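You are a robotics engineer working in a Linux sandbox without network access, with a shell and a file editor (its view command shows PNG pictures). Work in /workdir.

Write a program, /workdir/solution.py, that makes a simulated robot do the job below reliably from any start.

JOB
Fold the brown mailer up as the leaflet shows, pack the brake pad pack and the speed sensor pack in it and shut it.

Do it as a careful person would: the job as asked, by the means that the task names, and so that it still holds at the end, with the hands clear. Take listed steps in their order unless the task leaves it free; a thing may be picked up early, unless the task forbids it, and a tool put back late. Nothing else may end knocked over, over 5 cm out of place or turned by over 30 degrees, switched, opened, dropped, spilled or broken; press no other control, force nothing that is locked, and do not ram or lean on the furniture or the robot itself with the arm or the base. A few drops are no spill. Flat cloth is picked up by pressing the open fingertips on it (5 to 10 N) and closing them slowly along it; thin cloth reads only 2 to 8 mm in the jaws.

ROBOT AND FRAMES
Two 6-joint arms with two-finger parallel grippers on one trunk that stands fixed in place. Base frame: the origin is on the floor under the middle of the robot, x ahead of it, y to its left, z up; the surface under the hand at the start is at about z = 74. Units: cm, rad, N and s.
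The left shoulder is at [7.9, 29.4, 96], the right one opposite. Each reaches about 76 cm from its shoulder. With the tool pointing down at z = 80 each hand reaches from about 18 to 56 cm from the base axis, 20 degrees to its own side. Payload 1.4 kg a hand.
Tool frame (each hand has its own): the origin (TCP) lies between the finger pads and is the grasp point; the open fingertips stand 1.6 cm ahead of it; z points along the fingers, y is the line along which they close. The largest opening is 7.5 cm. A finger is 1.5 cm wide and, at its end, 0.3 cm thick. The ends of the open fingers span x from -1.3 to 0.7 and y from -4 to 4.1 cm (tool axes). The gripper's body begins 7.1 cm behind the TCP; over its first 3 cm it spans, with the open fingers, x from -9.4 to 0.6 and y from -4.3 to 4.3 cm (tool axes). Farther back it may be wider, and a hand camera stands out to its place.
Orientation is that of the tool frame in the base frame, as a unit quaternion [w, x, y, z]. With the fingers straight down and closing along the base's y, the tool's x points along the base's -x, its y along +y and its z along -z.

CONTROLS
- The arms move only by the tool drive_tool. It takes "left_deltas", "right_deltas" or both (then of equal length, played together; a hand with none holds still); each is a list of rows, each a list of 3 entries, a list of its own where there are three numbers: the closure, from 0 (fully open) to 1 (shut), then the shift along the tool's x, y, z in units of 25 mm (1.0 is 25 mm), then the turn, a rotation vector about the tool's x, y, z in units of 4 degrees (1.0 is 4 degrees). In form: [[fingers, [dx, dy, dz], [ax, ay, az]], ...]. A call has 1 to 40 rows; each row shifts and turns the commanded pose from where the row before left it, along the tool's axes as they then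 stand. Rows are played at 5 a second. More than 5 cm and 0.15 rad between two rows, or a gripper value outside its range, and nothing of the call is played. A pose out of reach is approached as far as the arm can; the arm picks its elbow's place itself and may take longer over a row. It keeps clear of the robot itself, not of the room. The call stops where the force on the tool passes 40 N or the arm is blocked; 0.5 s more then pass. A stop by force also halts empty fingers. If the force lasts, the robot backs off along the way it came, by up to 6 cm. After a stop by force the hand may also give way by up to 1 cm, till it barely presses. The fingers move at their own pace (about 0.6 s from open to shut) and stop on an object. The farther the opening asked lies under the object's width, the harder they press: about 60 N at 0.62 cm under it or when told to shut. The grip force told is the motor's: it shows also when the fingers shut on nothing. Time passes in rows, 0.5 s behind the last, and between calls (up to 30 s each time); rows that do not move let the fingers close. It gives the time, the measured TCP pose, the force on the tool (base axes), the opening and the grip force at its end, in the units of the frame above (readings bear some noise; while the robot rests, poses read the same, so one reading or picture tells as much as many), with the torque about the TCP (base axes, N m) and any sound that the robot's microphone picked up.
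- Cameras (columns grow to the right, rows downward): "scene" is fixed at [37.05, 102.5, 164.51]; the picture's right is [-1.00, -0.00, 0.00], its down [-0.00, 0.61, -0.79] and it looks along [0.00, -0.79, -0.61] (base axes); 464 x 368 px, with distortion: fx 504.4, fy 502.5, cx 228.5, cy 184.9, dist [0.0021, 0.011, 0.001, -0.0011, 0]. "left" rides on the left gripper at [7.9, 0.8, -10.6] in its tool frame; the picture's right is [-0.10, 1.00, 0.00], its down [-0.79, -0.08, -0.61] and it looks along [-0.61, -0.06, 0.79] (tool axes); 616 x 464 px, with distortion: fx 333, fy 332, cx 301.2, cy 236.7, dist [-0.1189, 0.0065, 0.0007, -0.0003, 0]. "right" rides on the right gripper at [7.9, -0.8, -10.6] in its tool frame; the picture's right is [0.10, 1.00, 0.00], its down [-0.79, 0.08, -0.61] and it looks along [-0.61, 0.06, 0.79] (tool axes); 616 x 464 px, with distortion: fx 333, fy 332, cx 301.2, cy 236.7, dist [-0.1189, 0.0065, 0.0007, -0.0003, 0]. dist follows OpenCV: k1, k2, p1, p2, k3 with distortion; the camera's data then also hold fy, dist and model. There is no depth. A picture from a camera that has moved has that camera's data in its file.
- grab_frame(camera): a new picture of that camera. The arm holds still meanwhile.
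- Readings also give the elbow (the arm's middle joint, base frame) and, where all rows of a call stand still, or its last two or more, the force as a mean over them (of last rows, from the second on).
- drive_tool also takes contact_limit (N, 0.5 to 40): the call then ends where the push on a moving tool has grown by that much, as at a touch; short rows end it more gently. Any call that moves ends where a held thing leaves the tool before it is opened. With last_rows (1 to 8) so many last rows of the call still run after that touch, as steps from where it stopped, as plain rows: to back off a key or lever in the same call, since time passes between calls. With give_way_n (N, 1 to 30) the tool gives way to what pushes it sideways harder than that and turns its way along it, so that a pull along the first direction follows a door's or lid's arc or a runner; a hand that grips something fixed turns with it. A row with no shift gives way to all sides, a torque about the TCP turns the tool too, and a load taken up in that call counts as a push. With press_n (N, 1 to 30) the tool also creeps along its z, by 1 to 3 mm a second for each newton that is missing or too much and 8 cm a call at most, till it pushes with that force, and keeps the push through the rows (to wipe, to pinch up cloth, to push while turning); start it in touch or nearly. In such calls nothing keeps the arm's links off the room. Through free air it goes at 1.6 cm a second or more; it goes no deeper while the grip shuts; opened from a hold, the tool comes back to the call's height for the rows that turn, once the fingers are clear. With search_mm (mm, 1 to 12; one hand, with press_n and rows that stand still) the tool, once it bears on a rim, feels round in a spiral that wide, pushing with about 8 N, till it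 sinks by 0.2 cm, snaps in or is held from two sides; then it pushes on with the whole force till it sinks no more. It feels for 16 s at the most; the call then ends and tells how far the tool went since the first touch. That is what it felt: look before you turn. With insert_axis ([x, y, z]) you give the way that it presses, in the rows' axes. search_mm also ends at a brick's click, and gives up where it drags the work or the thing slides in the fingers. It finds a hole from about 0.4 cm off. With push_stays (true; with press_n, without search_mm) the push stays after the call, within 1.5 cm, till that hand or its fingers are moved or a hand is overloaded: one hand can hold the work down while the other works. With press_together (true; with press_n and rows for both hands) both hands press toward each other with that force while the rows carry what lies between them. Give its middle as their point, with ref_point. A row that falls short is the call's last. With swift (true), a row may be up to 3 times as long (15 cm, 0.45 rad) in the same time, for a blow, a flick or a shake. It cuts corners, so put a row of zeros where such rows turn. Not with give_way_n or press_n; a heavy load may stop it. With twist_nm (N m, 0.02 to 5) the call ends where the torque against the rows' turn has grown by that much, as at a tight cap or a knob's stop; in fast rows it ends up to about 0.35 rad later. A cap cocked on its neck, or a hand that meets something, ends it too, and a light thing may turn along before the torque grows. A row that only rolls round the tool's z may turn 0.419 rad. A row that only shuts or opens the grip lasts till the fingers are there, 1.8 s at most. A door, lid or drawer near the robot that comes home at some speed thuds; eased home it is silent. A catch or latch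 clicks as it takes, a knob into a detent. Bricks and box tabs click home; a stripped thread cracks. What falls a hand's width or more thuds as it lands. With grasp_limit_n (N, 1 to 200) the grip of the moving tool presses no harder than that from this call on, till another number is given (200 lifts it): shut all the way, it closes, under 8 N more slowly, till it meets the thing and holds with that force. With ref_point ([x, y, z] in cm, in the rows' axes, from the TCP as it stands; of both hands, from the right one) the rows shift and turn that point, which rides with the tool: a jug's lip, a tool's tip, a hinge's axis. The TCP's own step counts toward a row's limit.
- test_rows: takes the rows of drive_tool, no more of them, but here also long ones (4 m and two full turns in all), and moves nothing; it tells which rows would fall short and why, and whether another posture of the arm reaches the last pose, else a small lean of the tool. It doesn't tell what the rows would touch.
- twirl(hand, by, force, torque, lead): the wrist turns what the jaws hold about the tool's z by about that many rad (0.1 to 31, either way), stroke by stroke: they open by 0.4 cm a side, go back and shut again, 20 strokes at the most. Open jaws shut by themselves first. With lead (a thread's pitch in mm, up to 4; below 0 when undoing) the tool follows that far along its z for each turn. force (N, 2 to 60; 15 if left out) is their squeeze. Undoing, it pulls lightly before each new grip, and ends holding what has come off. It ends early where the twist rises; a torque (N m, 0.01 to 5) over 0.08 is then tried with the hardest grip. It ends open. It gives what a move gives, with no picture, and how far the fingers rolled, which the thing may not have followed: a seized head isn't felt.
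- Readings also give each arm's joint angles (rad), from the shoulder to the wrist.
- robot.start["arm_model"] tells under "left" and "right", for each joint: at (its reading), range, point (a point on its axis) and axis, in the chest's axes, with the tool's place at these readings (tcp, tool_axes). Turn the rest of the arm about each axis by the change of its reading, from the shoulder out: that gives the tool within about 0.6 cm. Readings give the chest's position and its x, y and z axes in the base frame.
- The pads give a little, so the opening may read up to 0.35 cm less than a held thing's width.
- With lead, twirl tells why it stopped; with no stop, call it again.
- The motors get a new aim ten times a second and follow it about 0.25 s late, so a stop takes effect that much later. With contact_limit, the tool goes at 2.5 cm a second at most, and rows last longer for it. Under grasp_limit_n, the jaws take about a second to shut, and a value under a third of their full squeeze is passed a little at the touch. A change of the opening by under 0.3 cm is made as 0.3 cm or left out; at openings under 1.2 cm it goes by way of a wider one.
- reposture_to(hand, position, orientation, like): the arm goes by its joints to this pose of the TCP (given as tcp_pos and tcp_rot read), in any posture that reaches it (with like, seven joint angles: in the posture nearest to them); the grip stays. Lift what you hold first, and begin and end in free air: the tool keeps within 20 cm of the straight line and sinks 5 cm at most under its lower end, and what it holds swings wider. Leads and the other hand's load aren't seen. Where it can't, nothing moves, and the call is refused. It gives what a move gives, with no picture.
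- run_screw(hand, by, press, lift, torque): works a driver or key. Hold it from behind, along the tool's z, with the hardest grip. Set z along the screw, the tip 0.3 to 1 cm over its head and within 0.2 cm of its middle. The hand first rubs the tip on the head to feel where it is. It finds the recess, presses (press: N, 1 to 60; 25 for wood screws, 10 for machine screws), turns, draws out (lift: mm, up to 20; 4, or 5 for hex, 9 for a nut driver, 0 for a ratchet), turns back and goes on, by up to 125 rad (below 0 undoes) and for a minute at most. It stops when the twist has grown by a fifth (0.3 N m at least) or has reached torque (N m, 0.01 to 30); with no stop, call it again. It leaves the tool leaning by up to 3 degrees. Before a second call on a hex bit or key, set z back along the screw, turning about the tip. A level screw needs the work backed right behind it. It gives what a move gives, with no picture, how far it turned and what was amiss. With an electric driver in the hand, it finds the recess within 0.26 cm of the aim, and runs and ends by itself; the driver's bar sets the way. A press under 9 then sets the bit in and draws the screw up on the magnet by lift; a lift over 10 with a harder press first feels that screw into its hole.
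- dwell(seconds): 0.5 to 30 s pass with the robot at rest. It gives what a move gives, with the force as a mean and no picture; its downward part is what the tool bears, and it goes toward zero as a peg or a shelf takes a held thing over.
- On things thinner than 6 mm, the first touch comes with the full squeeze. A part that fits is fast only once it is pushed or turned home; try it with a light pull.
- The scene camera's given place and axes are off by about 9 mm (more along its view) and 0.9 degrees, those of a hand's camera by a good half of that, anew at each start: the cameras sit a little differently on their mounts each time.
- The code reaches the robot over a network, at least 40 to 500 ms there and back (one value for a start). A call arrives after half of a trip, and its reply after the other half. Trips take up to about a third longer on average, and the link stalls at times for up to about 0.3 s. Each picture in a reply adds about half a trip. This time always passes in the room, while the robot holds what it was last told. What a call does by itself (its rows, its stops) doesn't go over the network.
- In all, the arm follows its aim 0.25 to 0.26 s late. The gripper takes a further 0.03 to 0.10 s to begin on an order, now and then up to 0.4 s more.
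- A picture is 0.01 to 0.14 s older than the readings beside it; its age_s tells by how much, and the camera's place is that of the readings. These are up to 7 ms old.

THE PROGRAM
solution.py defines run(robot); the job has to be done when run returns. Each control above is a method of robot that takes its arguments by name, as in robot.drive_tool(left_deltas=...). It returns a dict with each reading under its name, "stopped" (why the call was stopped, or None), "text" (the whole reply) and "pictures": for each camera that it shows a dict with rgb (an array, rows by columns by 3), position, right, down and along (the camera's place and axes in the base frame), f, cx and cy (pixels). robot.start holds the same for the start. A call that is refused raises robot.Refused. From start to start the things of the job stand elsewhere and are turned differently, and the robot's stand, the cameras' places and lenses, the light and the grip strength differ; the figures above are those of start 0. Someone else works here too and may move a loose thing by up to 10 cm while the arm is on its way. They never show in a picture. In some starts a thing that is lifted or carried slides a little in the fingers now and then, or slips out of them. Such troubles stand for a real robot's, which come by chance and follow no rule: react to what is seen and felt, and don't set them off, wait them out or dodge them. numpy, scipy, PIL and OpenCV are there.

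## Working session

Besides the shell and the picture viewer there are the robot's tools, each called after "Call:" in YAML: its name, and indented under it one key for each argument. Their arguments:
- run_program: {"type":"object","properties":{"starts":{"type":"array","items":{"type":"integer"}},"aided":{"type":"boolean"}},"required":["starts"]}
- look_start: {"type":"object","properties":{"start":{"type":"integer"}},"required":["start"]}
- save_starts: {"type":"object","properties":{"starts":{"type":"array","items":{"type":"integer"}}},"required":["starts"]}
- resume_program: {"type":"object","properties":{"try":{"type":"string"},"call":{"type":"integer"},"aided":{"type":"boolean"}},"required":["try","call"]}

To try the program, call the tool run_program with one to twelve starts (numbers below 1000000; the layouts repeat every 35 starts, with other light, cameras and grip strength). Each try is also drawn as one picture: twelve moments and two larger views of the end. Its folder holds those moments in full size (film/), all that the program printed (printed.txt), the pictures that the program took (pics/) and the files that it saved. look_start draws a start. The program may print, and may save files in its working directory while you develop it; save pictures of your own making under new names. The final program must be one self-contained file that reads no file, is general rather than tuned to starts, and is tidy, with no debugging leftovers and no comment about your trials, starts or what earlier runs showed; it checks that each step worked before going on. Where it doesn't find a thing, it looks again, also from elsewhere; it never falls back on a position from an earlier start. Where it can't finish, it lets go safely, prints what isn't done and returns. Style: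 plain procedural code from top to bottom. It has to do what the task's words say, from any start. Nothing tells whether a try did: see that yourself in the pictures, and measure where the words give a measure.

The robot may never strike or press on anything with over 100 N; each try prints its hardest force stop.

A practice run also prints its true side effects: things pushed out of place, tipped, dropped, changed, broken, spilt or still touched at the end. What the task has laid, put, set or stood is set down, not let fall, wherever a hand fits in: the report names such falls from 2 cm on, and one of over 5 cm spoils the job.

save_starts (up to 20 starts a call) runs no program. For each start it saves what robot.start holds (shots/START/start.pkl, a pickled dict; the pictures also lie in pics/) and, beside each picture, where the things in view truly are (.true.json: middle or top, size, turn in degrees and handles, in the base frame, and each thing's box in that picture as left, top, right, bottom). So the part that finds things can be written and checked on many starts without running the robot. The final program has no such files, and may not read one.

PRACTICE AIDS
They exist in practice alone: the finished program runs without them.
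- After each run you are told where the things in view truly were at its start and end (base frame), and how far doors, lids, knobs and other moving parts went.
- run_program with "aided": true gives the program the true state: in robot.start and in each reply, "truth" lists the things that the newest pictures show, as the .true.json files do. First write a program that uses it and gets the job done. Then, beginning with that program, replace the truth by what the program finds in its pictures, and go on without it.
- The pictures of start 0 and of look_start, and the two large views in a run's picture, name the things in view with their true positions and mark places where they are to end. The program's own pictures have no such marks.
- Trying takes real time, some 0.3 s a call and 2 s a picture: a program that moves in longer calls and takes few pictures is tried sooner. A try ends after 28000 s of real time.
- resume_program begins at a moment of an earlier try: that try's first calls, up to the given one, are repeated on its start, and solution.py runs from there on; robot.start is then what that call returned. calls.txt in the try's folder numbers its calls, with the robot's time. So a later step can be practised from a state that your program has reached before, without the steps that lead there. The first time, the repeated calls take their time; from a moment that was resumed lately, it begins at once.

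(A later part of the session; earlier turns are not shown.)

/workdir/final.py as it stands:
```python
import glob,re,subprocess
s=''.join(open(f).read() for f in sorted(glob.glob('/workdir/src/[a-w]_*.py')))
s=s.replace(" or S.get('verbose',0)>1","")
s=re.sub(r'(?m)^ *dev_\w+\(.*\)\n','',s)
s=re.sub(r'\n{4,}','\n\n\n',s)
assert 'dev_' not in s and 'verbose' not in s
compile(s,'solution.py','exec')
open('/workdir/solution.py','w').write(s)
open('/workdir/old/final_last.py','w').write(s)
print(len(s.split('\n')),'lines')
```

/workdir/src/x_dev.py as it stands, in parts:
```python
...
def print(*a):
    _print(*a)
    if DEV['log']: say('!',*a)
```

```bash
cd /workdir && cat src/a_arm.py src/e_plan.py
```

```text
"""Folds a mailer from its flat blank, lays two packs in it and shuts it.

The mailer is a model of hinged panels. Its pose and its crease angles are fitted to the hand cameras' pictures,
together with the arms' own errors. A step is a way of fingertip stops in the mailer's frame (origin in the middle
of the base, y toward the lid); the hands stand so that they keep clear, and the step is repeated until the pictures
show that it is done. Lengths are in cm, forces in N, creases and headings in degrees, joints in rad.
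"""

import re

import cv2
import numpy as np
from scipy.optimize import least_squares
from scipy.spatial.transform import Rotation

TABLE = 74.0
HANDS = ("left", "right")
SIDE = {"left": 1, "right": -1}
OTHER = {"left": "right", "right": "left"}
DOWN = np.diag([-1.0, 1.0, -1.0])
TIP = 1.6
JAW = 7.5
BACKLASH = np.array([3.2, 1.5, 0.5, 3.3, 3.3, 4.5]) * 1e-3
DRAG_UP = np.array([6.0, 23.0, 13.0, 22.0, 19.0, 19.0]) * 1e-3
DRAG_DOWN = np.array([6.0, 29.0, 20.0, 24.0, 20.0, 19.0]) * 1e-3
STIFFNESS = np.array([80.0, 80.0, 80.0, 10.0, 10.0, 10.0])
# An arm's errors: joint offsets, camera shift and turn, sag of four joints, shoulder shift and turn.
ERROR_MEAN = np.r_[np.zeros(12), 0.008, 0.009, 0.011, -0.005, 0, 0, 0, 0, -0.008, 0]
ERROR_SPREAD = np.r_[0.012, 0.02, 0.02, 0.035, 0.035, 0.04, [0.5] * 3, [0.008] * 3, [0.006] * 4, 0.6, 0.4, 0.25, [0.006] * 3]

S = {}


class Hitch(Exception):
    """A step could not be done this time."""


# ---------------------------------------------------------------- geometry

def turn(axis, degrees):
    return Rotation.from_euler(axis, degrees, degrees=True).as_matrix()


def spin(vector):
    return cv2.Rodrigues(np.asarray(vector, float))[0]


def unspin(R):
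    return Rotation.from_matrix(R).as_rotvec()


def unit(v):
    v = np.asarray(v, float)
    return v / np.linalg.norm(v)


def frame(z, x):
    z = unit(z)
    x = unit(np.asarray(x, float) - z * np.dot(x, z))
    return np.c_[x, np.cross(z, x), z]


def wrap(degrees):
    return (degrees + 180.0) % 360.0 - 180.0


# ---------------------------------------------------------------- the arms

def about(axis, angle):
    """The turn about one of the three axes, for any number of angles."""
    R = np.zeros(np.shape(angle) + (3, 3))
    a, b = (axis + 1) % 3, (axis + 2) % 3
    R[..., axis, axis] = 1
    R[..., a, a] = R[..., b, b] = np.cos(angle)
    R[..., b, a] = np.sin(angle)
    R[..., a, b] = -R[..., b, a]
    return R


def links(hand, q):
    """The shoulder, the elbow, the forearm's end and the wrist, for any number of postures."""
    slopes = np.stack([0 * q[..., 0] + np.pi / 2, q[..., 1], q[..., 1] + q[..., 2] - 0.2402, q[..., 1:4].sum(-1)])
    lengths = np.array([2, 26.4, 25.22, 7.4]).reshape((4,) + (1,) * (q.ndim - 1))
    out, up = np.cumsum(lengths * np.sin(slopes), 0), np.cumsum(lengths * np.cos(slopes), 0)
    return np.stack([6 + out * np.cos(q[..., 0]), 30 * SIDE[hand] + out * np.sin(q[..., 0]), 96 + up], -1)


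def forward(hand, q):
    """The TCP's pose at the given joint angles, as the robot reckons it."""
    R = about(2, q[..., 0]) @ about(1, q[..., 1:4].sum(-1) - np.pi) @ about(0, q[..., 4]) @ about(2, q[..., 5]) @ DOWN
    return links(hand, q)[3] + 16.63 * R[..., 2] + 4.4 * R[..., 0], R


def inverse(hand, p, R):
    """The joint angles for poses, and the room that is left to the nearest limit (below 0: out of reach)."""
    w = p - 16.63 * R[..., 2] - 4.4 * R[..., 0] - [6, 30 * SIDE[hand], 96]
    yaw = np.arctan2(w[..., 1], w[..., 0])
    M = about(2, -yaw) @ R @ DOWN
    pitch, roll = np.arctan2(M[..., 0, 2], M[..., 2, 2]), np.arctan2(M[..., 1, 0], M[..., 1, 1])
    lean = -np.arcsin(np.clip(M[..., 1, 2], -1, 1))
    out, up = np.hypot(w[..., 0], w[..., 1]) - 2 + 7.4 * np.sin(pitch), w[..., 2] + 7.4 * np.cos(pitch)
    span = np.hypot(out, up)
    bend = np.arccos(np.clip((span ** 2 - 26.4 ** 2 - 25.22 ** 2) / (2 * 26.4 * 25.22), -1, 1))
    shoulder = np.arctan2(out, up) - np.arctan2(25.22 * np.sin(bend), 26.4 + 25.22 * np.cos(bend))
    elbow = bend + 0.2402
    q = np.stack([yaw, shoulder, elbow, pitch - shoulder - elbow + np.pi, lean, roll], -1)
    return q, np.min([(51.62 - span) / 10, 1.536 - abs(q[..., 3]), 1.536 - abs(lean), 2.06 - abs(roll), 3.05 - elbow], 0)


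def deflection(q, errors):
    """How far the links stand from what the motors read: offsets, and sag under their own weight."""
    q = q.T
    pitch = q[1] + q[2] + q[3] - np.pi
    wrist = -np.sin(pitch) * (7.4 + 5.6 * np.cos(q[4]))
    elbow = wrist + 50.4 * np.sin(q[1] + q[2] - 0.2402)
    shoulder = elbow + 92.4 * np.sin(q[1])
    load = np.array([0 * pitch, shoulder / 100, elbow / 50, wrist / 10, np.sin(q[4]) * np.cos(pitch), 0 * pitch]).T
    return errors[:6] + np.r_[0, errors[12:16], 0] * load


def true_pose(hand, q, lag=0.0, errors=None):
    errors = S[hand]["errors"] if errors is None else errors
    p, R = forward(hand, q + deflection(q, errors) - BACKLASH * lag)
    foot, lean = np.array([6, 30 * SIDE[hand], 92.0]), spin(errors[19:22])
    return foot + lean @ (p - foot) + errors[16:19], lean @ R


def joints_for(hand, p, R):
    """The motor angles that truly bring the TCP to any number of poses, and the room left to the limits."""
    errors = S[hand]["errors"]
    foot, lean = np.array([6, 30 * SIDE[hand], 92.0]), spin(errors[19:22])
    q, room = inverse(hand, foot + (p - errors[16:19] - foot) @ lean, lean.T @ R)
    q = q - deflection(q - deflection(q, errors), errors)
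    return q, np.minimum(room, ([1.536, 1.536, 2.06] - abs(q[..., 3:])).min(-1))


def effort(hand, q, force):
    """How far the motors have to aim beyond any number of postures for the fingertips to push with a force and a torque."""
    if not np.any(force):
        return 0 * q
    (p, R), (moved, turned) = forward(hand, q[..., None, :]), forward(hand, q[..., None, :] + 1e-5 * np.eye(6))
    twist = (turned @ np.swapaxes(R, -1, -2))[..., [2, 0, 1], [1, 2, 0]]
    return ((moved - p + TIP * (turned - R)[..., 2]) @ force[:3] / 100 + twist @ force[3:]) / 1e-5 / STIFFNESS


def listen(reply):
    S["clicks"] += str(reply.get("heard")).count("click")
    return reply


def take_readings(reply):
    S["reply"] = listen(reply)
    for hand in HANDS:
        arm, j, side = S[hand], reply[hand + "_joint angles"], SIDE[hand]
        arm["q"] = np.array([-side * j[0], j[1], j[3], j[4], side * (j[5] - np.pi / 2), side * j[6]])
        arm["opening"], arm["squeeze"] = reply[hand + "_opening"], reply[hand + "_finger_force"]
        arm.setdefault("aim", arm["q"].copy())
        arm.setdefault("asked", arm["opening"])
        pull = arm["aim"] - arm["q"] - effort(hand, arm["q"], arm["force"])
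        arm["lag"] = np.clip(pull / np.where(pull > 0, DRAG_UP, DRAG_DOWN), -1, 1)


def set_up(robot):
    S.clear()
    S.update(robot=robot, box=np.array([200.0, 0, 0]), home=np.array([43.0, 0, -90]), folds=dict(FLAT), packs={}, clicks=0, fixed={}, attempt=0,
             inside=np.full(GRID.shape[:2], 99.0), apart=np.full(GRID.shape[:2], 99.0),
             spread=np.diag(np.r_[np.zeros(FOLDS.stop), ERROR_SPREAD, ERROR_SPREAD] ** 2))
    for hand in HANDS:
        S[hand] = {"errors": ERROR_MEAN.copy(), "force": np.zeros(6), "load": 0.0, "whites": [], "outmost": 2.0}
    take_readings(robot.start)


def pose_of(hand):
    """Where the fingertips truly are, and the tool's axes."""
    p, R = true_pose(hand, S[hand]["q"], S[hand]["lag"])
    return p + TIP * R[:, 2], R


def rows_for(aims):
    """For each hand, the rows that take it through its list of (motor aim, opening), and the aims before and after each row."""
    count = max(len(steps) for steps in aims.values())
    steps = {hand: [(S[hand]["aim"], None)] + list(s) + [s[-1]] * (count - len(s)) for hand, s in aims.items()}
    rows, ends = {hand: [] for hand in aims}, {hand: [s[0]] for hand, s in steps.items()}
    for k in range(count):
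        parts = 1
        for hand, s in steps.items():
            (p0, R0), (p1, R1) = forward(hand, s[k][0]), forward(hand, s[k + 1][0])
            parts = max(parts, int(max(np.linalg.norm(p1 - p0) / 4.6, np.linalg.norm(unspin(R0.T @ R1)) / 0.14)) + 1)
        for hand, s in steps.items():
            between, closure = np.linspace(s[k][0], s[k + 1][0], parts + 1), float(np.clip(1 - s[k + 1][1] / JAW, 0, 1))
            for q0, q1 in zip(between[:-1], between[1:]):
                (p0, R0), (p1, R1) = forward(hand, q0), forward(hand, q1)
                rows[hand].append([closure, (R0.T @ (p1 - p0) / 2.5).tolist(), (np.degrees(unspin(R0.T @ R1)) / 4).tolist()])
                ends[hand].append((q1, s[k + 1][1]))
    return rows, ends


def take_stop(reason, moving):
    """A stop takes the load off both hands; after a harmless one, a hand that was holding the work takes it up again."""
    # A light pinch reads as a lost thing, and a hard push together with the joints' friction as an overload.
    pushing_hard = [hand + " hand): the force" for hand in HANDS if np.linalg.norm(S[hand]["force"][:3]) > 14.5]
    S["harmless"] = any(why in reason for why in ["left the tool", "blocked"] + pushing_hard)
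    holding = {hand: [(q, S[hand]["asked"]) for q in np.linspace(S[hand]["q"], S[hand]["aim"], 6)[1:]]
               for hand in HANDS if S["harmless"] and hand not in moving and S[hand]["force"].any()}
    for hand in HANDS:
        S[hand].update(aim=S[hand]["q"].copy(), force=S[hand]["force"] * (hand in holding))
    if holding and not play(holding):
        S["harmless"] = False


def play(aims):
    """Plays, for each hand named, a list of (motor aim, opening). Says whether all of it was played."""
    rows, ends = rows_for(aims)
    total = len(next(iter(rows.values())))
    for first in range(0, total, 40):
        reply = S["robot"].drive_tool(**{hand + "_deltas": rows[hand][first:first + 40] for hand in rows})
        short = re.search(r"as far as the arm can: row (\d+).*?short by ([\d.]+) cm", reply["text"])
        played = first + int(short[1]) if short else min(first + 40, total)
        for hand in rows:
            (before, _), (aim, asked) = ends[hand][played - 1:played + 1]
            missed = min(float(short[2]) / (2.5 * np.linalg.norm(rows[hand][played - 1][1]) + 0.01), 1) if short else 0
            S[hand].update(aim=aim + missed * (before - aim), asked=asked)
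        take_readings(reply)
        dev_reply(reply)
        if reply["stopped"]:
            take_stop(reply["stopped"], rows)
            return False
        if short:
            S["harmless"] = False
            for hand in rows:
                S[hand]["force"] = np.zeros(6)
            return False
    return True


def within_limits(q):
    return np.clip(q, [-2.5, -1.5, 0.27, -1.53, -1.53, -2.05], [2.5, 2.05, 3.04, 1.53, 1.53, 2.05])


def against_friction(hand, route):
    """For a route of (posture, opening, force), motor aims that lead each joint by its friction and its load."""
    arm = S[hand]
    lag, before, aims = arm["lag"], arm["q"], []
    for q, opening, force in route:
        lag = np.clip(lag + (q - before) / 0.003, -1, 1)
        before, arm["force"] = q, force
        lead = lag * (np.where(lag > 0, DRAG_UP, DRAG_DOWN) + BACKLASH) + effort(hand, q, force)
        aims.append((within_limits(q + lead), opening))
    return aims


def stop(tip, R=np.eye(3), opening=0.0, force=(0, 0, 0), step=1.5, exact=0.0, **more):
    """A point on a hand's way: step is its pace there in cm a row, exact how near it has to come."""
    return dict(tip=np.asarray(tip, float), R=R, opening=opening, force=np.r_[force, 0, 0, 0.0][:6], step=step, exact=exact, **more)


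def route_through(hand, way):
    route, last = [], stop(*pose_of(hand), opening=S[hand]["asked"], force=S[hand]["force"])
    for goal in way:
        swing = unspin(last["R"].T @ goal["R"])
        rows = max(np.linalg.norm(goal["tip"] - last["tip"]) / goal["step"], np.linalg.norm(swing) / min(0.13, 0.1 * goal["step"]),
                   np.linalg.norm(goal["force"] - last["force"]) / 3, abs(goal["opening"] - last["opening"]) / goal["step"] / 1.5)
        rows = goal.get("rows", int(rows) + 1)
        for t in np.arange(1, rows + 1) / rows:
            tip, opening, force = [last[key] + (goal[key] - last[key]) * t for key in ("tip", "opening", "force")]
            R = last["R"] @ spin(swing * t)
            q, room = joints_for(hand, tip - TIP * R[:, 2], R)
            if room < -0.1:
                raise Hitch("a pose is out of the %s arm's reach" % hand)
            route.append((q, opening, force))
        last = goal
    return route


def move(hand, way):
    """Takes the fingertips along a way of stops. Says whether nothing stopped them."""
    first = 0
    for k, goal in enumerate(way):
        if goal["exact"] or goal.get("pause") or S.get('verbose',0)>1 or k == len(way) - 1:
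            for _ in range(3):
                aims = against_friction(hand, route_through(hand, way[first:k + 1]))
                if play({hand: aims + aims[-1:] * int(goal.get("pause", 0) / 0.2)}):
                    break
                first += int(np.argmin([np.linalg.norm(pose_of(hand)[0] - s["tip"]) for s in way[first:k + 1]]))
                if not S["harmless"] or np.linalg.norm(pose_of(hand)[0] - way[first]["tip"]) > 3:
                    return False
            if goal["exact"]:
                settle(hand, goal)
            dev_stop(hand, goal)
            if np.linalg.norm(pose_of(hand)[0] - goal["tip"]) > goal.get("near", 99):
                return False
            first = k + 1
    return True


def settle(hand, goal, tries=4):
    """Corrects each joint by what it still misses."""
    arm = S[hand]
    wanted = joints_for(hand, goal["tip"] - TIP * goal["R"][:, 2], goal["R"])[0]
    for _ in range(tries):
        if not goal["exact"] < np.linalg.norm(pose_of(hand)[0] - goal["tip"]) < goal.get("mend", 1.2):
            break
        miss = wanted - (arm["q"] - BACKLASH * arm["lag"])
        drag = np.where(miss > 0, DRAG_UP, -DRAG_DOWN)
        rest = arm["q"] + effort(hand, arm["q"], arm["force"])
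        aim = np.where((arm["aim"] - rest) / drag > 0.4, arm["aim"] + miss, rest + miss + 0.8 * drag)
        aim = np.where(np.abs(miss) > [0.0012, 0.0015, 0.0015, 0.003, 0.004, 0.01], aim, arm["aim"])
        if not play({hand: [(within_limits(aim), arm["asked"])]}):
            break


def jaws(hand, opening, rows=2):
    play({hand: [(S[hand]["aim"], opening)] * rows})


def wait(seconds):
    take_readings(S["robot"].dwell(seconds=seconds))


# ---------------------------------------------------------------- choosing how the hands stand

UP = np.array([0.0, 0.0, 1.0])
CHEST = np.array([14.6, 40, 85.3])
FINGERS = 2 * len(FINGER)
TIPS = np.r_[np.tile(FINGER[:, 2] > -0.5, 2), np.zeros(len(BODY) + 11, bool)]
HULL = np.array([[0, 3.3, -0.4, 3.5], [0, -3.3, -0.4, 3.5], [-4.3, 0, -7.3, 8.5], [8.7, 0, -12.1, 3.5]])
SWAYING = ("lid", "tuck", "wing+", "wing-")
COARSE = np.r_[np.tile((FINGER[:, 2] > 1.2) | (FINGER[:, 2] < -2.5), 2), np.ones(len(BODY) + 11, bool)]


def to_room(point):
    origin, B = box_frame(S["box"])
    return origin + B @ np.asarray(point, float)


def to_mailer(points, box=None):
    origin, B = box_frame(S["box"] if box is None else box)
    return (points - origin) @ B


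def pokes(toward, spread, tilts, best, step=30):
    """Tool axes that point down and, tilted, toward a heading or beside it, at any roll; with what each costs."""
    options = []
    for tilt in tilts:
        for aside in spread if tilt else [0]:
            R = turn("z", np.degrees(np.arctan2(toward[1], toward[0])) + aside) @ turn("y", -tilt) @ DOWN
            options += [(R @ turn("z", roll), abs(tilt - best) / 150 + abs(aside) / 300) for roll in range(0, 360, step)]
    return options


def straddles(across, pitches, best=0.0):
    """Tool axes whose fingers close along a line, pitched about it; with what each costs."""
    across = unit(across)
    z = unit(across * across[2] - UP)
    return [(spin(across * np.radians(pitch)) @ frame(z, flip * np.cross(across, z)), abs(pitch - best) / 150)
            for pitch in pitches for flip in (1, -1)]


def clearance(centres, radii, at):
    """How clear an arm's balls are, at a stop, of the card, the table and the packs: 1 is ample, 0 touches.

    The fingertips may touch the panels that the stop names under touch, the whole fingers those under grip.
    """
    local, folds = to_mailer(centres, at.get("box")), dict(S["folds"], **at.get("folds", {}))
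    finger = np.arange(len(radii)) < FINGERS
    ample, gap = np.where(finger, 0.5, 1.3), np.full(local.shape[:-1], 99.0)
    for name, near in gaps_to_card(local, folds):
        if name in at.get("clasp", ()):
            continue
        if name in at.get("grip", ()):
            near = near + 99 * finger
        elif name in at.get("touch", ()):
            near = near + 99 * TIPS + 0.4 * finger
        elif name in SWAYING:
            near = near - at.get("sway", 0.1) * np.maximum(local[..., 2] - 3, 0)
        gap = np.minimum(gap, near)
    gap = np.min([gap, np.where(TIPS, 99, centres[..., 2] - TABLE), gap_to_things(centres)], 0)
    for name, pack in S["packs"].items():
        if name not in at.get("grip", ()):
            near = (centres - pack["at"]) @ turn("z", pack["yaw"]) - [0, 0, pack["size"][2] / 2]
            gap = np.minimum(gap, np.linalg.norm(np.maximum(np.abs(near) - pack["size"] / 2, 0), axis=-1) - 0.5)
    return ((gap - radii) / ample).min(-1)


def gap_to_chest(points):
    return np.linalg.norm(np.maximum(np.abs(points) - CHEST, 0), axis=-1)


def gap_to_body(hand, q):
    """How far the hull that the robot keeps round a hand is from its chest and shoulders."""
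    p, R = forward(hand, q)
    centres = np.abs(p[..., None, :] + HULL[:, :3] @ np.swapaxes(R, -1, -2))
    shoulder = np.linalg.norm(np.maximum(np.abs(centres - [6.8, 30, 92]) - [0, 0, 5], 0), axis=-1) - 3.7
    return (np.minimum(gap_to_chest(centres), shoulder) - HULL[:, 3]).min(-1)


def gap_between(a, a_radii, b, b_radii):
    a, b = a[..., COARSE, :], b[..., COARSE, :]
    squares = (a ** 2).sum(-1)[..., :, None] + (b ** 2).sum(-1)[..., None, :] - 2 * a @ np.swapaxes(b, -1, -2)
    return (np.sqrt(np.maximum(squares, 0)) - a_radii[COARSE, None] - b_radii[COARSE]).min((-1, -2))


def rate(hand, way, options, keep):
    """The best of the options (axes, cost, shift) for a hand to go a way: (score, axes, shift, balls at each stop)."""
    axes, costs = np.array([o[0] for o in options]), np.array([o[1] for o in options])
    shifts = np.array([o[2] if len(o) > 2 else np.zeros(3) for o in options])
    costs = costs + 0.25 * (S["attempt"] > 0) * np.random.default_rng(S["attempt"]).random(len(costs))
    poses, score = [], np.ones(len(options))
    for s in way:
        origin, B = box_frame(s.get("box", S["box"]))
        R = B @ s["R"] @ axes
        p = origin + (s["tip"] + shifts @ s["R"].T) @ B.T - TIP * R[..., 2]
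        poses.append((p, R))
        q, room = joints_for(hand, p, R)
        room = np.minimum(room, S[hand]["outmost"] + 0.13 - SIDE[hand] * q[:, 0])
        aim = q + effort(hand, q, (s["force"].reshape(2, 3) @ B.T).ravel())
        # An arm that stays too far behind its aim counts as blocked.
        lead = np.linalg.norm(forward(hand, aim)[0] - p, axis=1)
        score = np.min([score, (room - 0.01) / 0.15, (14 - lead) / 1.5, (gap_to_body(hand, np.stack([q, aim])).min(0) - 1) / 2.5], 0)
    alive, balls = np.nonzero(score > 0)[0], []
    if not len(alive):
        return []
    for s, (p, R) in zip(way, poses):
        balls.append(arm_balls(hand, inverse(hand, p[alive], R[alive])[0], s["opening"]))
        score[alive] = np.minimum(score[alive], clearance(*balls[-1], s))
    centres = np.stack([b[0] for b in balls], 1).astype(np.float32)
    order = [k for k in np.argsort(costs[alive] - score[alive])[:keep] if score[alive[k]] > 0]
    return [dict(hand=hand, score=score[alive[k]], cost=costs[alive[k]], axes=axes[alive[k]], shift=shifts[alive[k]], balls=centres[k],
                 radii=balls[0][1]) for k in order]


def grips(inward, pitches, best=0.0):
    """Tool axes, in a flat panel's frame, that take it by its faces; with what each costs."""
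    z = np.r_[inward, 0.0]
    return [(turn("z", p) @ frame(z, flip * np.cross(UP, z)), abs(p - best) / 150) for p in pitches for flip in (1, -1)]


def shifted(options, shifts):
    """Each of the options at each of some shifts (x, y, z, cost)."""
    return [(R, cost + shift[3], np.array(shift[:3], float)) for R, cost in options for shift in shifts]


def holding_way(way):
    return [stop([0, 0, 0.3], force=-20 * UP, folds=s.get("folds", {}), touch=s.get("under", ("base", "outer+", "outer-"))) for s in way]


def holds(spots, tilts=(0, 15, 28, 40, 50)):
    """Ways to press a closed hand on any of some spots (x, y, z, cost)."""
    return shifted([(R, np.arccos(-R[2, 2]) / 4) for R, _ in pokes([1, 0], range(0, 360, 30), tilts, 0)[::2]], spots)


def standing(hand):
    """An arm where it is, in the form of a rated option."""
    centres, radii = arm_balls(hand, S[hand]["q"] + deflection(S[hand]["q"], S[hand]["errors"]), S[hand]["opening"])
    return dict(hand=hand, score=1.0, cost=0.0, balls=centres[None], radii=radii)


def gap_to_other(plan):
    """How far a hand is, at the first stop of its plan, from the other arm where that is now."""
    return gap_between(plan["balls"][0], plan["radii"], standing(OTHER[plan["hand"]])["balls"][0], plan["radii"])


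def best_plan(way, options, other_way=None, other_options=None, hands=HANDS):
    """Which hand goes a way and how, and how the other goes its own (without one, it stays where it is); or None."""
    best, plan = -9.0, None
    for hand in hands:
        firsts = rate(hand, way, options, 40)
        seconds = rate(OTHER[hand], other_way, other_options, 250) if firsts and other_way else [standing(OTHER[hand])]
        count = min(len(way), len(other_way or way))
        for first in firsts if seconds else []:
            if first["score"] - first["cost"] <= best:
                break
            apart = gap_between(first["balls"][:count], first["radii"], np.array([s["balls"][:count] for s in seconds]), first["radii"]).min(1)
            score = np.minimum(np.minimum([s["score"] for s in seconds], (apart - 2.5) / 3.5), first["score"])
            total = np.where(score > 0, score - first["cost"] - [s["cost"] for s in seconds], -9)
            if total.max() > best:
                k = total.argmax()
                best, plan = total[k], dict(first, score=score[k], other=seconds[k])
    return plan


def choose(way, options, other_way=None, other_options=None, hands=HANDS):
    """The best plan; where there is none, a place at which there would be one becomes the box's home."""
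    plan = best_plan(way, options, other_way, other_options, hands)
    if plan:
        dev_plan(plan)
        return plan
    shifts, best = (np.array(list(np.ndindex(3, 5, 3))) - [1, 2, 1]) * [2, 3, 8], 0.0
    margin = min(8, S["inside"][cell(S["home"])])
    for home in S["home"] + shifts[np.argsort(np.linalg.norm(shifts * [1.2, 1, 0.3], axis=1))]:
        if best < 0.5 and S["inside"][cell(home)] >= margin:
            there = [stops and [dict(s, box=home) for s in stops] for stops in (way, other_way)]
            plan = best_plan(there[0], options, there[1], other_options, hands)
            if plan and plan["score"] > best + 0.1:
                S["home"], best = home, plan["score"]
    raise Hitch("the hands find no room for this")


def in_room(plan, way):
    """A way in the mailer's frame, as the chosen hand goes it."""
    stops = []
    for s in way:
        origin, B = box_frame(s.get("box", S["box"]))
        stops.append(dict(s, tip=origin + B @ (s["tip"] + s["R"] @ plan["shift"]), R=B @ s["R"] @ plan["axes"], force=(s["force"].reshape(2, 3) @ B.T).ravel()))
    return stops


def travel(hand, goal):
    """Goes to a stop through free air, by the joints, over or round whatever is in the way."""
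    arm, other = S[hand], S[OTHER[hand]]
    start, end = arm["q"], within_limits(joints_for(hand, goal["tip"] - TIP * goal["R"][:, 2], goal["R"])[0])
    obstacle = arm_balls(OTHER[hand], other["q"], other["opening"])
    opening, outmost = max(arm["asked"], goal["opening"]), max(SIDE[hand] * start[0], SIDE[hand] * end[0], min(0.45, arm["outmost"]))
    chance, best, t = np.random.default_rng(0), (-99.0, None), np.linspace(0, 1, 12)[:, None]
    for attempt in range(80):
        lift = np.array([0, -0.12 * min(attempt, 3 + attempt % 3), 0, 0, 0, 0])
        vias = [within_limits(q + lift + chance.normal(0, [0.3, 0.15, 0.15, 0.2, 0.2, 0.3]) * (attempt > 5)) for q in (start, end)]
        for via in vias:
            via[0] = SIDE[hand] * min(SIDE[hand] * via[0], outmost)
        corners = [start] + vias + [end]
        path = np.concatenate([a + (b - a) * t for a, b in zip(corners[:-1], corners[1:])])
        centres, radii = arm_balls(hand, path + deflection(start, arm["errors"]), opening)
        clear = np.min([clearance(centres, radii + arm["load"] * TIPS, {}) / 2.5,
                        gap_between(centres, radii, *obstacle) / 5, gap_to_body(hand, path) / 2.5], 0)
        tips = forward(hand, path)[0]
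        needed = np.minimum(min(clear[0], 1) + np.linalg.norm(tips - tips[0], axis=1) / 8 - 0.15,
                            min(clear[-1], 1) + np.linalg.norm(tips - tips[-1], axis=1) / 8 - 0.15)
        margin = (clear - np.minimum(needed, 1)).min()
        if margin > best[0]:
            best = margin, corners
        if margin >= 0:
            break
    dev_travel(hand, attempt, best[0])
    route = []
    for a, b in zip(best[1][:-1], best[1][1:]):
        rows = int(np.ceil(max(np.linalg.norm(forward(hand, a)[0] - forward(hand, b)[0]) / 3.5, np.abs(a - b).max() / 0.125)))
        route += [(a + (b - a) * k / rows, arm["asked"], np.zeros(6)) for k in range(1, rows + 1)]
    route.append((end, goal["opening"], np.zeros(6)))
    if not play({hand: against_friction(hand, route)}) and np.abs(end - arm["q"]).max() > 0.1:
        gone = int(np.argmin([np.abs(q - arm["q"]).max() for q, _, _ in route]))
        play({hand: against_friction(hand, route[:gone][::-1] + [(start, *route[0][1:])])})
        raise Hitch("the %s arm was stopped on its way" % hand)
    # In free air, what the joints miss tells how far the motors' aim has strayed from where it is thought to be.
    miss = end - arm["q"] + BACKLASH * arm["lag"]
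    dev_miss(hand, goal, miss)
    arm["aim"] = arm["aim"] - np.clip(0.8 * miss - 0.5 * np.clip(miss, -0.012, 0.012), -0.06, 0.06) * (not arm["load"])
    if goal["exact"]:
        settle(hand, goal)
```

```bash
cd /workdir && cat src/g_hands.py src/m_job.py src/j_place.py
```

```text
# ---------------------------------------------------------------- what every step needs

ALL = tuple(PANELS)
MARK = {1: "+", -1: "-"}


def posture_stop(hand, q):
    """The stop of an open hand at a posture that is given for the left arm, and mirrored for the right."""
    p, R = true_pose(hand, np.array(q) * [SIDE[hand], 1, 1, 1, SIDE[hand], SIDE[hand]])
    return stop(p + TIP * R[:, 2], R, JAW)


def withdraw(hands=HANDS):
    """Takes hands to where they are out of the way and their cameras see the mailer."""
    for hand in hands:
        swing = min(0.45 + np.clip(SIDE[hand] * S["box"][1], -25, 0) / 45, S[hand]["outmost"])
        rest = posture_stop(hand, [swing, 0.36, 1.85, 1.29, -1.03, 1.1])
        if np.linalg.norm(pose_of(hand)[0] - rest["tip"]) > 4:
            travel(hand, rest)


def free_hands():
    return [hand for hand in HANDS if np.linalg.norm(S[hand]["force"]) < 3]


def observe(worked=None, stir=1.0):
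    """Brings the belief up to date with a picture from each hand that bears no load. Says whether they fit."""
    return track([look(hand) for hand in free_hands()], worked, stir)


def overlooks(point):
    """Ways for a hand to stand off a point so that its camera sees it past the chest; with what each costs."""
    return [(R, 1 + R[2, 2] + max(1 - gap_to_chest(to_room(point + R @ [4, 0, -13])) / 9, 0), -15 * R[:, 2])
            for R, _ in pokes([1, 0], range(0, 360, 30), (0, 25, 50), 0)]


def views_round(count):
    """Views of the mailer from postures that differ as much as they can."""
    views = []
    for hand in HANDS:
        withdraw([OTHER[hand]])
        way, taken = [stop([0, 2, 4], opening=JAW)], [S[hand]["q"]]
        goals = [in_room(plan, way)[0] for plan in rate(hand, way, overlooks(way[0]["tip"]), 999) if plan["score"] > 0.9 and gap_to_other(plan) > 6]
        postures = np.array([inverse(hand, goal["tip"], goal["R"])[0] for goal in goals])
        for _ in range(count if goals else 0):
            k = np.linalg.norm((postures[:, None] - taken) * [2, 2, 2, 1, 1, 0.4], axis=2).min(1).argmax()
            taken.append(postures[k])
            travel(hand, goals[k])
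            views.append(look(hand))
    withdraw()
    return views


def go(plan, way):
    if not move(plan["hand"], in_room(plan, way)):
        raise Hitch("the %s hand was held up" % plan["hand"])


def approach(plan, first):
    """The chosen hand comes to a stop and makes sure from there where the mailer is."""
    travel(plan["hand"], in_room(plan, [first])[0])
    before = S["box"].copy()
    if not observe(stir=0.5) or np.abs((S["box"] - before) * [1, 1, 0.3]).max() > 2.5:
        raise Hitch("the mailer is not where it was")


def follow(plan, way):
    approach(plan, way[0])
    go(plan, way[1:])


def press(plan, force):
    """Sets a closed hand on its spot and keeps it pressing there."""
    follow(plan, [stop([0, 0, 4]), stop([0, 0, 1.1], exact=0.25), stop([0, 0, 0.3], step=0.3), stop([0, 0, 0.3], force=-force * UP)])


def let_go(hand, opening=0.0):
    """Takes the load off a hand, opens it if asked, and draws it back along its fingers or upward."""
    tip, R = pose_of(hand)
    move(hand, [stop(tip, R, S[hand]["asked"])])
    if opening:
        jaws(hand, opening, 3)
    away = -R[:, 2] if opening else unit(UP - R[:, 2])
    for back in (6.5 * away, 4 * away, 2 * (away + UP), 2 * away, 2 * UP):
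        q, room = joints_for(hand, tip + back - TIP * R[:, 2], R)
        if room > 0 and gap_to_body(hand, q) > 1:
            return move(hand, [stop(tip + back, R, S[hand]["asked"], step=2)])


def hands_off():
    """Sets down what is carried, and lets go of everything."""
    S.pop("hold", None)
    for hand in sorted(HANDS, key=lambda hand: np.linalg.norm(S[hand]["force"])):
        tip, R = pose_of(hand)
        if S[hand]["load"] and S[hand]["squeeze"] > 8:
            for height in np.arange(tip[2] - 1, TABLE, -1):
                lower = stop([*tip[:2], height], R, S[hand]["asked"], step=0.5, near=1.2)
                if joints_for(hand, lower["tip"] - TIP * R[:, 2], R)[1] < 0 or not move(hand, [lower]):
                    break
        S[hand]["load"] = 0.0
        if tip[2] < TABLE + 22:
            let_go(hand, np.clip(S[hand]["asked"] + 1.4, 3, JAW))


def take_stock(worked):
    """Looks at what a step has done, if need be from other sides."""
    withdraw(free_hands())
    if not observe(worked):
        hands_off()
        anywhere = {name: range(0, 121, 8) for name in ALL[1:] if S["folds"][name] > 10}
        if not track(views_round(3), {**worked, **anywhere}, 2.0):
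            raise Hitch("the mailer is not to be seen")


def achieve(what, done, step, worked=None, tries=4):
    """Repeats a step until the pictures show that it is done; worked names the creases that it bends."""
    for attempt in range(tries):
        if done():
            return
        try:
            S["attempt"] = attempt
            step()
        except Hitch as hitch:
            print("%s: %s" % (what, hitch))
            hands_off()
        take_stock(worked or {})
        if S.get("hold") and not done():
            release()
            take_stock(worked or {})
        dev_step(what)
    if not done():
        raise Hitch("could not " + what)


def riding(name, point, folds, **more):
    """A stop that rides on a panel."""
    R, t = folded(dict(S["folds"], **folds))[name]
    return stop(R @ np.asarray(point, float) + t, R, folds=folds, **more)


# ---------------------------------------------------------------- the job

def fold(name):
    return S["folds"][name]


def bring_home(slack):
    achieve("bring the box home", lambda: near_to(S["home"], slack), lambda: carry_box(S["home"]), tries=6)


def bend(what, name, least, step, most=130):
    """Works on one crease until it rests at some least angle."""
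    def from_home():
        if S["attempt"]:
            attempt = S["attempt"]
            bring_home(1.0)
            S["attempt"] = attempt
        step()

    achieve(what, lambda: fold(name) >= least, from_home, {name: range(0, most + 1, 5)}, tries=5)


def lay_out():
    survey()
    choose_places()
    dev_note("places", S["first"], S["home"])
    withdraw()
    for name in PACKS:
        achieve("set the %s aside" % name, lambda: name in S["packs"] and not in_the_way(S["packs"][name]["at"]), lambda: park(name))
    achieve("turn the blank", lambda: near_to(S["first"], 4) and room_for_walls(S["box"]) > 0.4, lambda: drag_blank(S["first"]), tries=10)
    track(views_round(5))


def fold_front_and_back():
    shapes = [(share * angle, angle) for share in (0, 1) for angle in range(0, 96, 5)]
    achieve("raise the front and back walls", lambda: min(fold("front"), fold("back")) - fold("base") > 40, raise_walls,
            {("base", "back"): shapes, "back": (), "front": range(0, 96, 5)}, tries=6)
    bring_home(2.5)
    bend("stand the front wall up", "front", 78, lambda: overbend_front(1))


def fold_ears():
    bring_home(3.5)
    for name in ("back ear+", "front ear+", "back ear-", "front ear-"):
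        bend("fold the " + name[:-1], name, 78, lambda: fold_ear(name))


def lift_flap(side, least):
    bend("raise a side wall", "outer" + MARK[side], least, lambda: raise_side(side), 90)


def lock_side(side):
    def step():
        bring_home(2.5)
        lift_flap(side, 30)
        roll_side(side)

    flap = tuple(name + MARK[side] for name in ("outer", "top", "inner"))
    shapes = [(90, 82, 98), (90, 70, 108)] + [(a, b, c) for a in (40, 55, 70, 85) for b in (5, 25, 45, 65) for c in (5, 25, 45, 65)]
    S["clicks"] = 0
    achieve("lock a side wall", lambda: S["clicks"] and rolled(side), step,
            {flap: shapes, **{name: () for name in flap}, "back": range(50, 95, 5), "wing" + MARK[side]: range(0, 80, 8)}, tries=6)
    fix({**dict(zip(flap, shapes[0])), "front ear" + MARK[side]: 90, "back ear" + MARK[side]: 90, "front": 89, "back": 90, "base": 0})


def fold_sides():
    for side in (-1, 1):
        lift_flap(side, 33)
    for side in (1, -1):
        lock_side(side)


def pack_both():
    for name, side in ((BRAKE, -1), (SENSOR, 1)):
        achieve("pack the " + name, lambda: stowed(name), lambda: put_in(name, side), tries=6)
        S["packs"].pop(name)


def fold_lid():
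    bend("crease the tuck", "tuck", 25, crease_tuck)
    bend("fold the tuck", "tuck", 50, palm_tuck)
    for side in (-1, 1):
        bend("fold a wing", "wing" + MARK[side], 84, lambda: fold_wing(side))


def shut_lid():
    def step():
        if fold("lid") > 72:
            return press_lid()
        if fold("lid") < 25:
            bring_home(2.0)
        swing_lid()

    shapes = [(lid, tuck) for lid in range(0, 66, 8) for tuck in (65, 80)] + [(lid, 178 - lid) for lid in range(70, 92, 3)]
    achieve("shut the lid", lid_is_shut, step, {("lid", "tuck"): shapes, "lid": (), "tuck": ()}, tries=5)


STAGES = (lay_out, fold_front_and_back, fold_ears, fold_sides, pack_both, fold_lid, shut_lid)


def run(robot):
    set_up(robot)
    left = list(STAGES)
    try:
        while left:
            left[0]()
            left.pop(0)
    except (Hitch, robot.Refused) as hitch:
        print("Stopped: %s. Not done: %s." % (hitch, ", ".join(stage.__name__.replace("_", " ") for stage in left)))
    for ending in (hands_off, withdraw) if left else (withdraw,):
        try:
            ending()
        except (Hitch, robot.Refused) as hitch:
            print("While taking the hands away: %s." % hitch)


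# ---------------------------------------------------------------- where the mailer is folded

def corners_of(box, folds):
    R, t = placed(box, folds)
    return np.concatenate([np.c_[panel["corners"], 0 * panel["limits"]] @ R[k].T + t[k] for k, panel in enumerate(PANELS.values())])


def cleared(box):
    """A pose of the mailer, shifted as far as it takes to keep it off other things."""
    for _ in range(12):
        corners = corners_of(box, S["folds"])
        gaps = gap_to_things(corners)
        if gaps.min() > 1.5:
            break
        box = box + np.r_[unit(box[:2] - corners[gaps.argmin(), :2]), 0]
    return box


def change_to(goal):
    return np.r_[goal[:2] - S["box"][:2], wrap(goal[2] - S["box"][2])]


def near_to(goal, slack):
    return np.linalg.norm(change_to(goal) * [1, 1, 0.35]) < slack


def passage(change, count, pivot=(0, 0, 0)):
    """The mailer's poses on its way through a change of place and heading, turning about a point of its own."""
    def swing(heading):
        return np.r_[(turn("z", heading) @ pivot)[:2], 0]

    start = S["box"]
    first, last = start + swing(start[2]), start + change + swing(start[2] + change[2])
    poses = [first + (last - first) * t for t in np.linspace(0, 1, count)]
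    return [start] + [cleared(pose - swing(pose[2])) for pose in poses[1:]]


def room_for_walls(box):
    """How much room the hands have to raise the first walls of the blank at a pose: 1 is ample, 0 none."""
    kept = S["box"], S["packs"]
    S["box"], S["packs"] = box, {}
    plans = plan_walls()
    S["box"], S["packs"] = kept
    return min(plan["score"] for plan in plans) if plans else 0.0


MIDDLE = np.array([0, 6.0, 0])


def choose_places():
    """Picks the pose for the blank's first folds and the place for all the rest, and notes the room that these need."""
    places = GRID[(GRID[..., 0] > 37) & (GRID[..., 0] < 52) & (np.abs(GRID[..., 1]) < 25)][:, :2]
    inside, apart = S["inside"][cell(places)], S["apart"][cell(places)]
    cost = np.abs(places[:, 0] - 41.5) / 2 + places[:, 1] ** 2 / 25 + np.maximum(12 - inside, 0) ** 2 / 6 + np.maximum(17 - apart, 0) / 2
    S["home"], trials = np.r_[places[cost.argmin()], 0.6 * places[cost.argmin(), 1] - 90], []
    for (x, y), room in zip(places, inside):
        for side in (1, -1) if x % 2 == y % 2 == 0 else ():
            box = np.array([x, y, 90 + 58 * side + 1.15 * y])
            crowded = max(2.5 - gap_to_things(corners_of(box, FLAT)).min(), 0) + max(15 - room, 0)
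            effort = np.abs(change_to(box) * [0.05, 0.05, 0.02]).sum() + np.linalg.norm(box[:2] - S["home"][:2]) / 5
            trials.append((crowded + effort + max(6 - side * y, 0) / 3, *box))
    best = 0.3
    for _, *box in sorted(trials)[:40:2]:
        room = room_for_walls(np.array(box)) if best < 0.85 else 0
        if room > best + 0.05:
            best, S["first"] = room, np.array(box)
    if "first" not in S:
        raise Hitch("could not find room to fold the mailer")
    middles = [pose[:2] + (turn("z", pose[2]) @ MIDDLE)[:2] for pose in passage(change_to(S["first"]), 9, MIDDLE)]
    S["needed"] = middles[2:] + [S["home"][:2] + [0, y] for y in (-3, 3)]


SPOTS = np.array([(x * side, y, 0) for x, y in ((18, 0), (12, 0), (11, 8), (11, -8), (5, -8), (4, 3), (9, 17), (4, 24), (3, 14)) for side in (1, -1)], float)


def plan_drag(poses):
    """Where two fingertips press on the blank to take it through some poses; or None."""
    places = np.array([origin + SPOTS @ B.T for origin, B in map(box_frame, poses)])
    lying = np.min([gap for _, gap in gaps_to_card(SPOTS, S["folds"])], 0) < 0.6
    borne, options = lying & (S["inside"][cell(places)].min(0) > 2.5), []
    across = places[..., 1].mean(0) - places[:, borne, 1].mean()
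    for hand in HANDS:
        options.append(holds([(*spot, abs(SIDE[hand] * y - 13) / 40) for spot, y in zip(SPOTS[borne], across[borne]) if SIDE[hand] * y > 4], (0, 15, 28)))
    way = [stop([0, 0, 0.3], force=-7 * UP, box=pose, touch=ALL) for pose in poses]
    plan = all(options) and best_plan(way, options[0], way, options[1], hands=["left"])
    return plan if plan and plan["score"] > 0.2 else None


def drag_blank(goal):
    """Two fingertips press on the blank and slide it toward a pose, as far as they can in one stroke."""
    change = change_to(goal)
    shares = [(shift, min(turning, 75 / max(abs(change[2]), 1))) for shift in (1, 0.6, 0.3, 0) for turning in (1, 0.6, 0.3, 0.15, 0)]
    for shift, turning in sorted(shares, key=lambda s: np.abs(change * [1 - s[0], 1 - s[0], 0.3 - 0.3 * s[1]]).sum())[:-1]:
        poses = passage(change * [shift, shift, turning], 6, MIDDLE)
        plan = plan_drag(poses)
        if plan:
            break
    else:
        raise Hitch("the hands cannot both reach the blank")
    dev_plan(plan)
    plans, aims = sorted((plan, plan["other"]), key=lambda plan: -gap_to_other(plan)), {}
    for plan in plans:
        approach(plan, stop([0, 0, 5]))
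    for plan in plans:
        go(plan, [stop([0, 0, 1.2]), stop([0, 0, 0.3], step=0.3), stop([0, 0, 0.3], force=-7 * UP)])
    rows = int(np.abs(change * [shift, shift, 0.3 * turning]).sum() / 5) + 2
    for plan in plans:
        way = in_room(plan, [stop([0, 0, 0.3], box=pose, rows=rows) for pose in poses])
        for before, after in zip(way[:-1], way[1:]):
            step = after["tip"] - before["tip"]
            after["force"] = np.r_[4.2 * step / (np.linalg.norm(step) + 0.2) - 7 * UP, 0, 0, 0]
        aims[plan["hand"]] = against_friction(plan["hand"], route_through(plan["hand"], way[1:]))
    play(aims)
    S["box"] = poses[-1]
    for hand in HANDS:
        let_go(hand)
```

```bash
cd /workdir && python3 final.py && python3 -c "print([n%35 for n in range(1015,1025)])"
```

```text
2163 lines
[0, 1, 2, 3, 4, 5, 6, 7, 8, 9]
```

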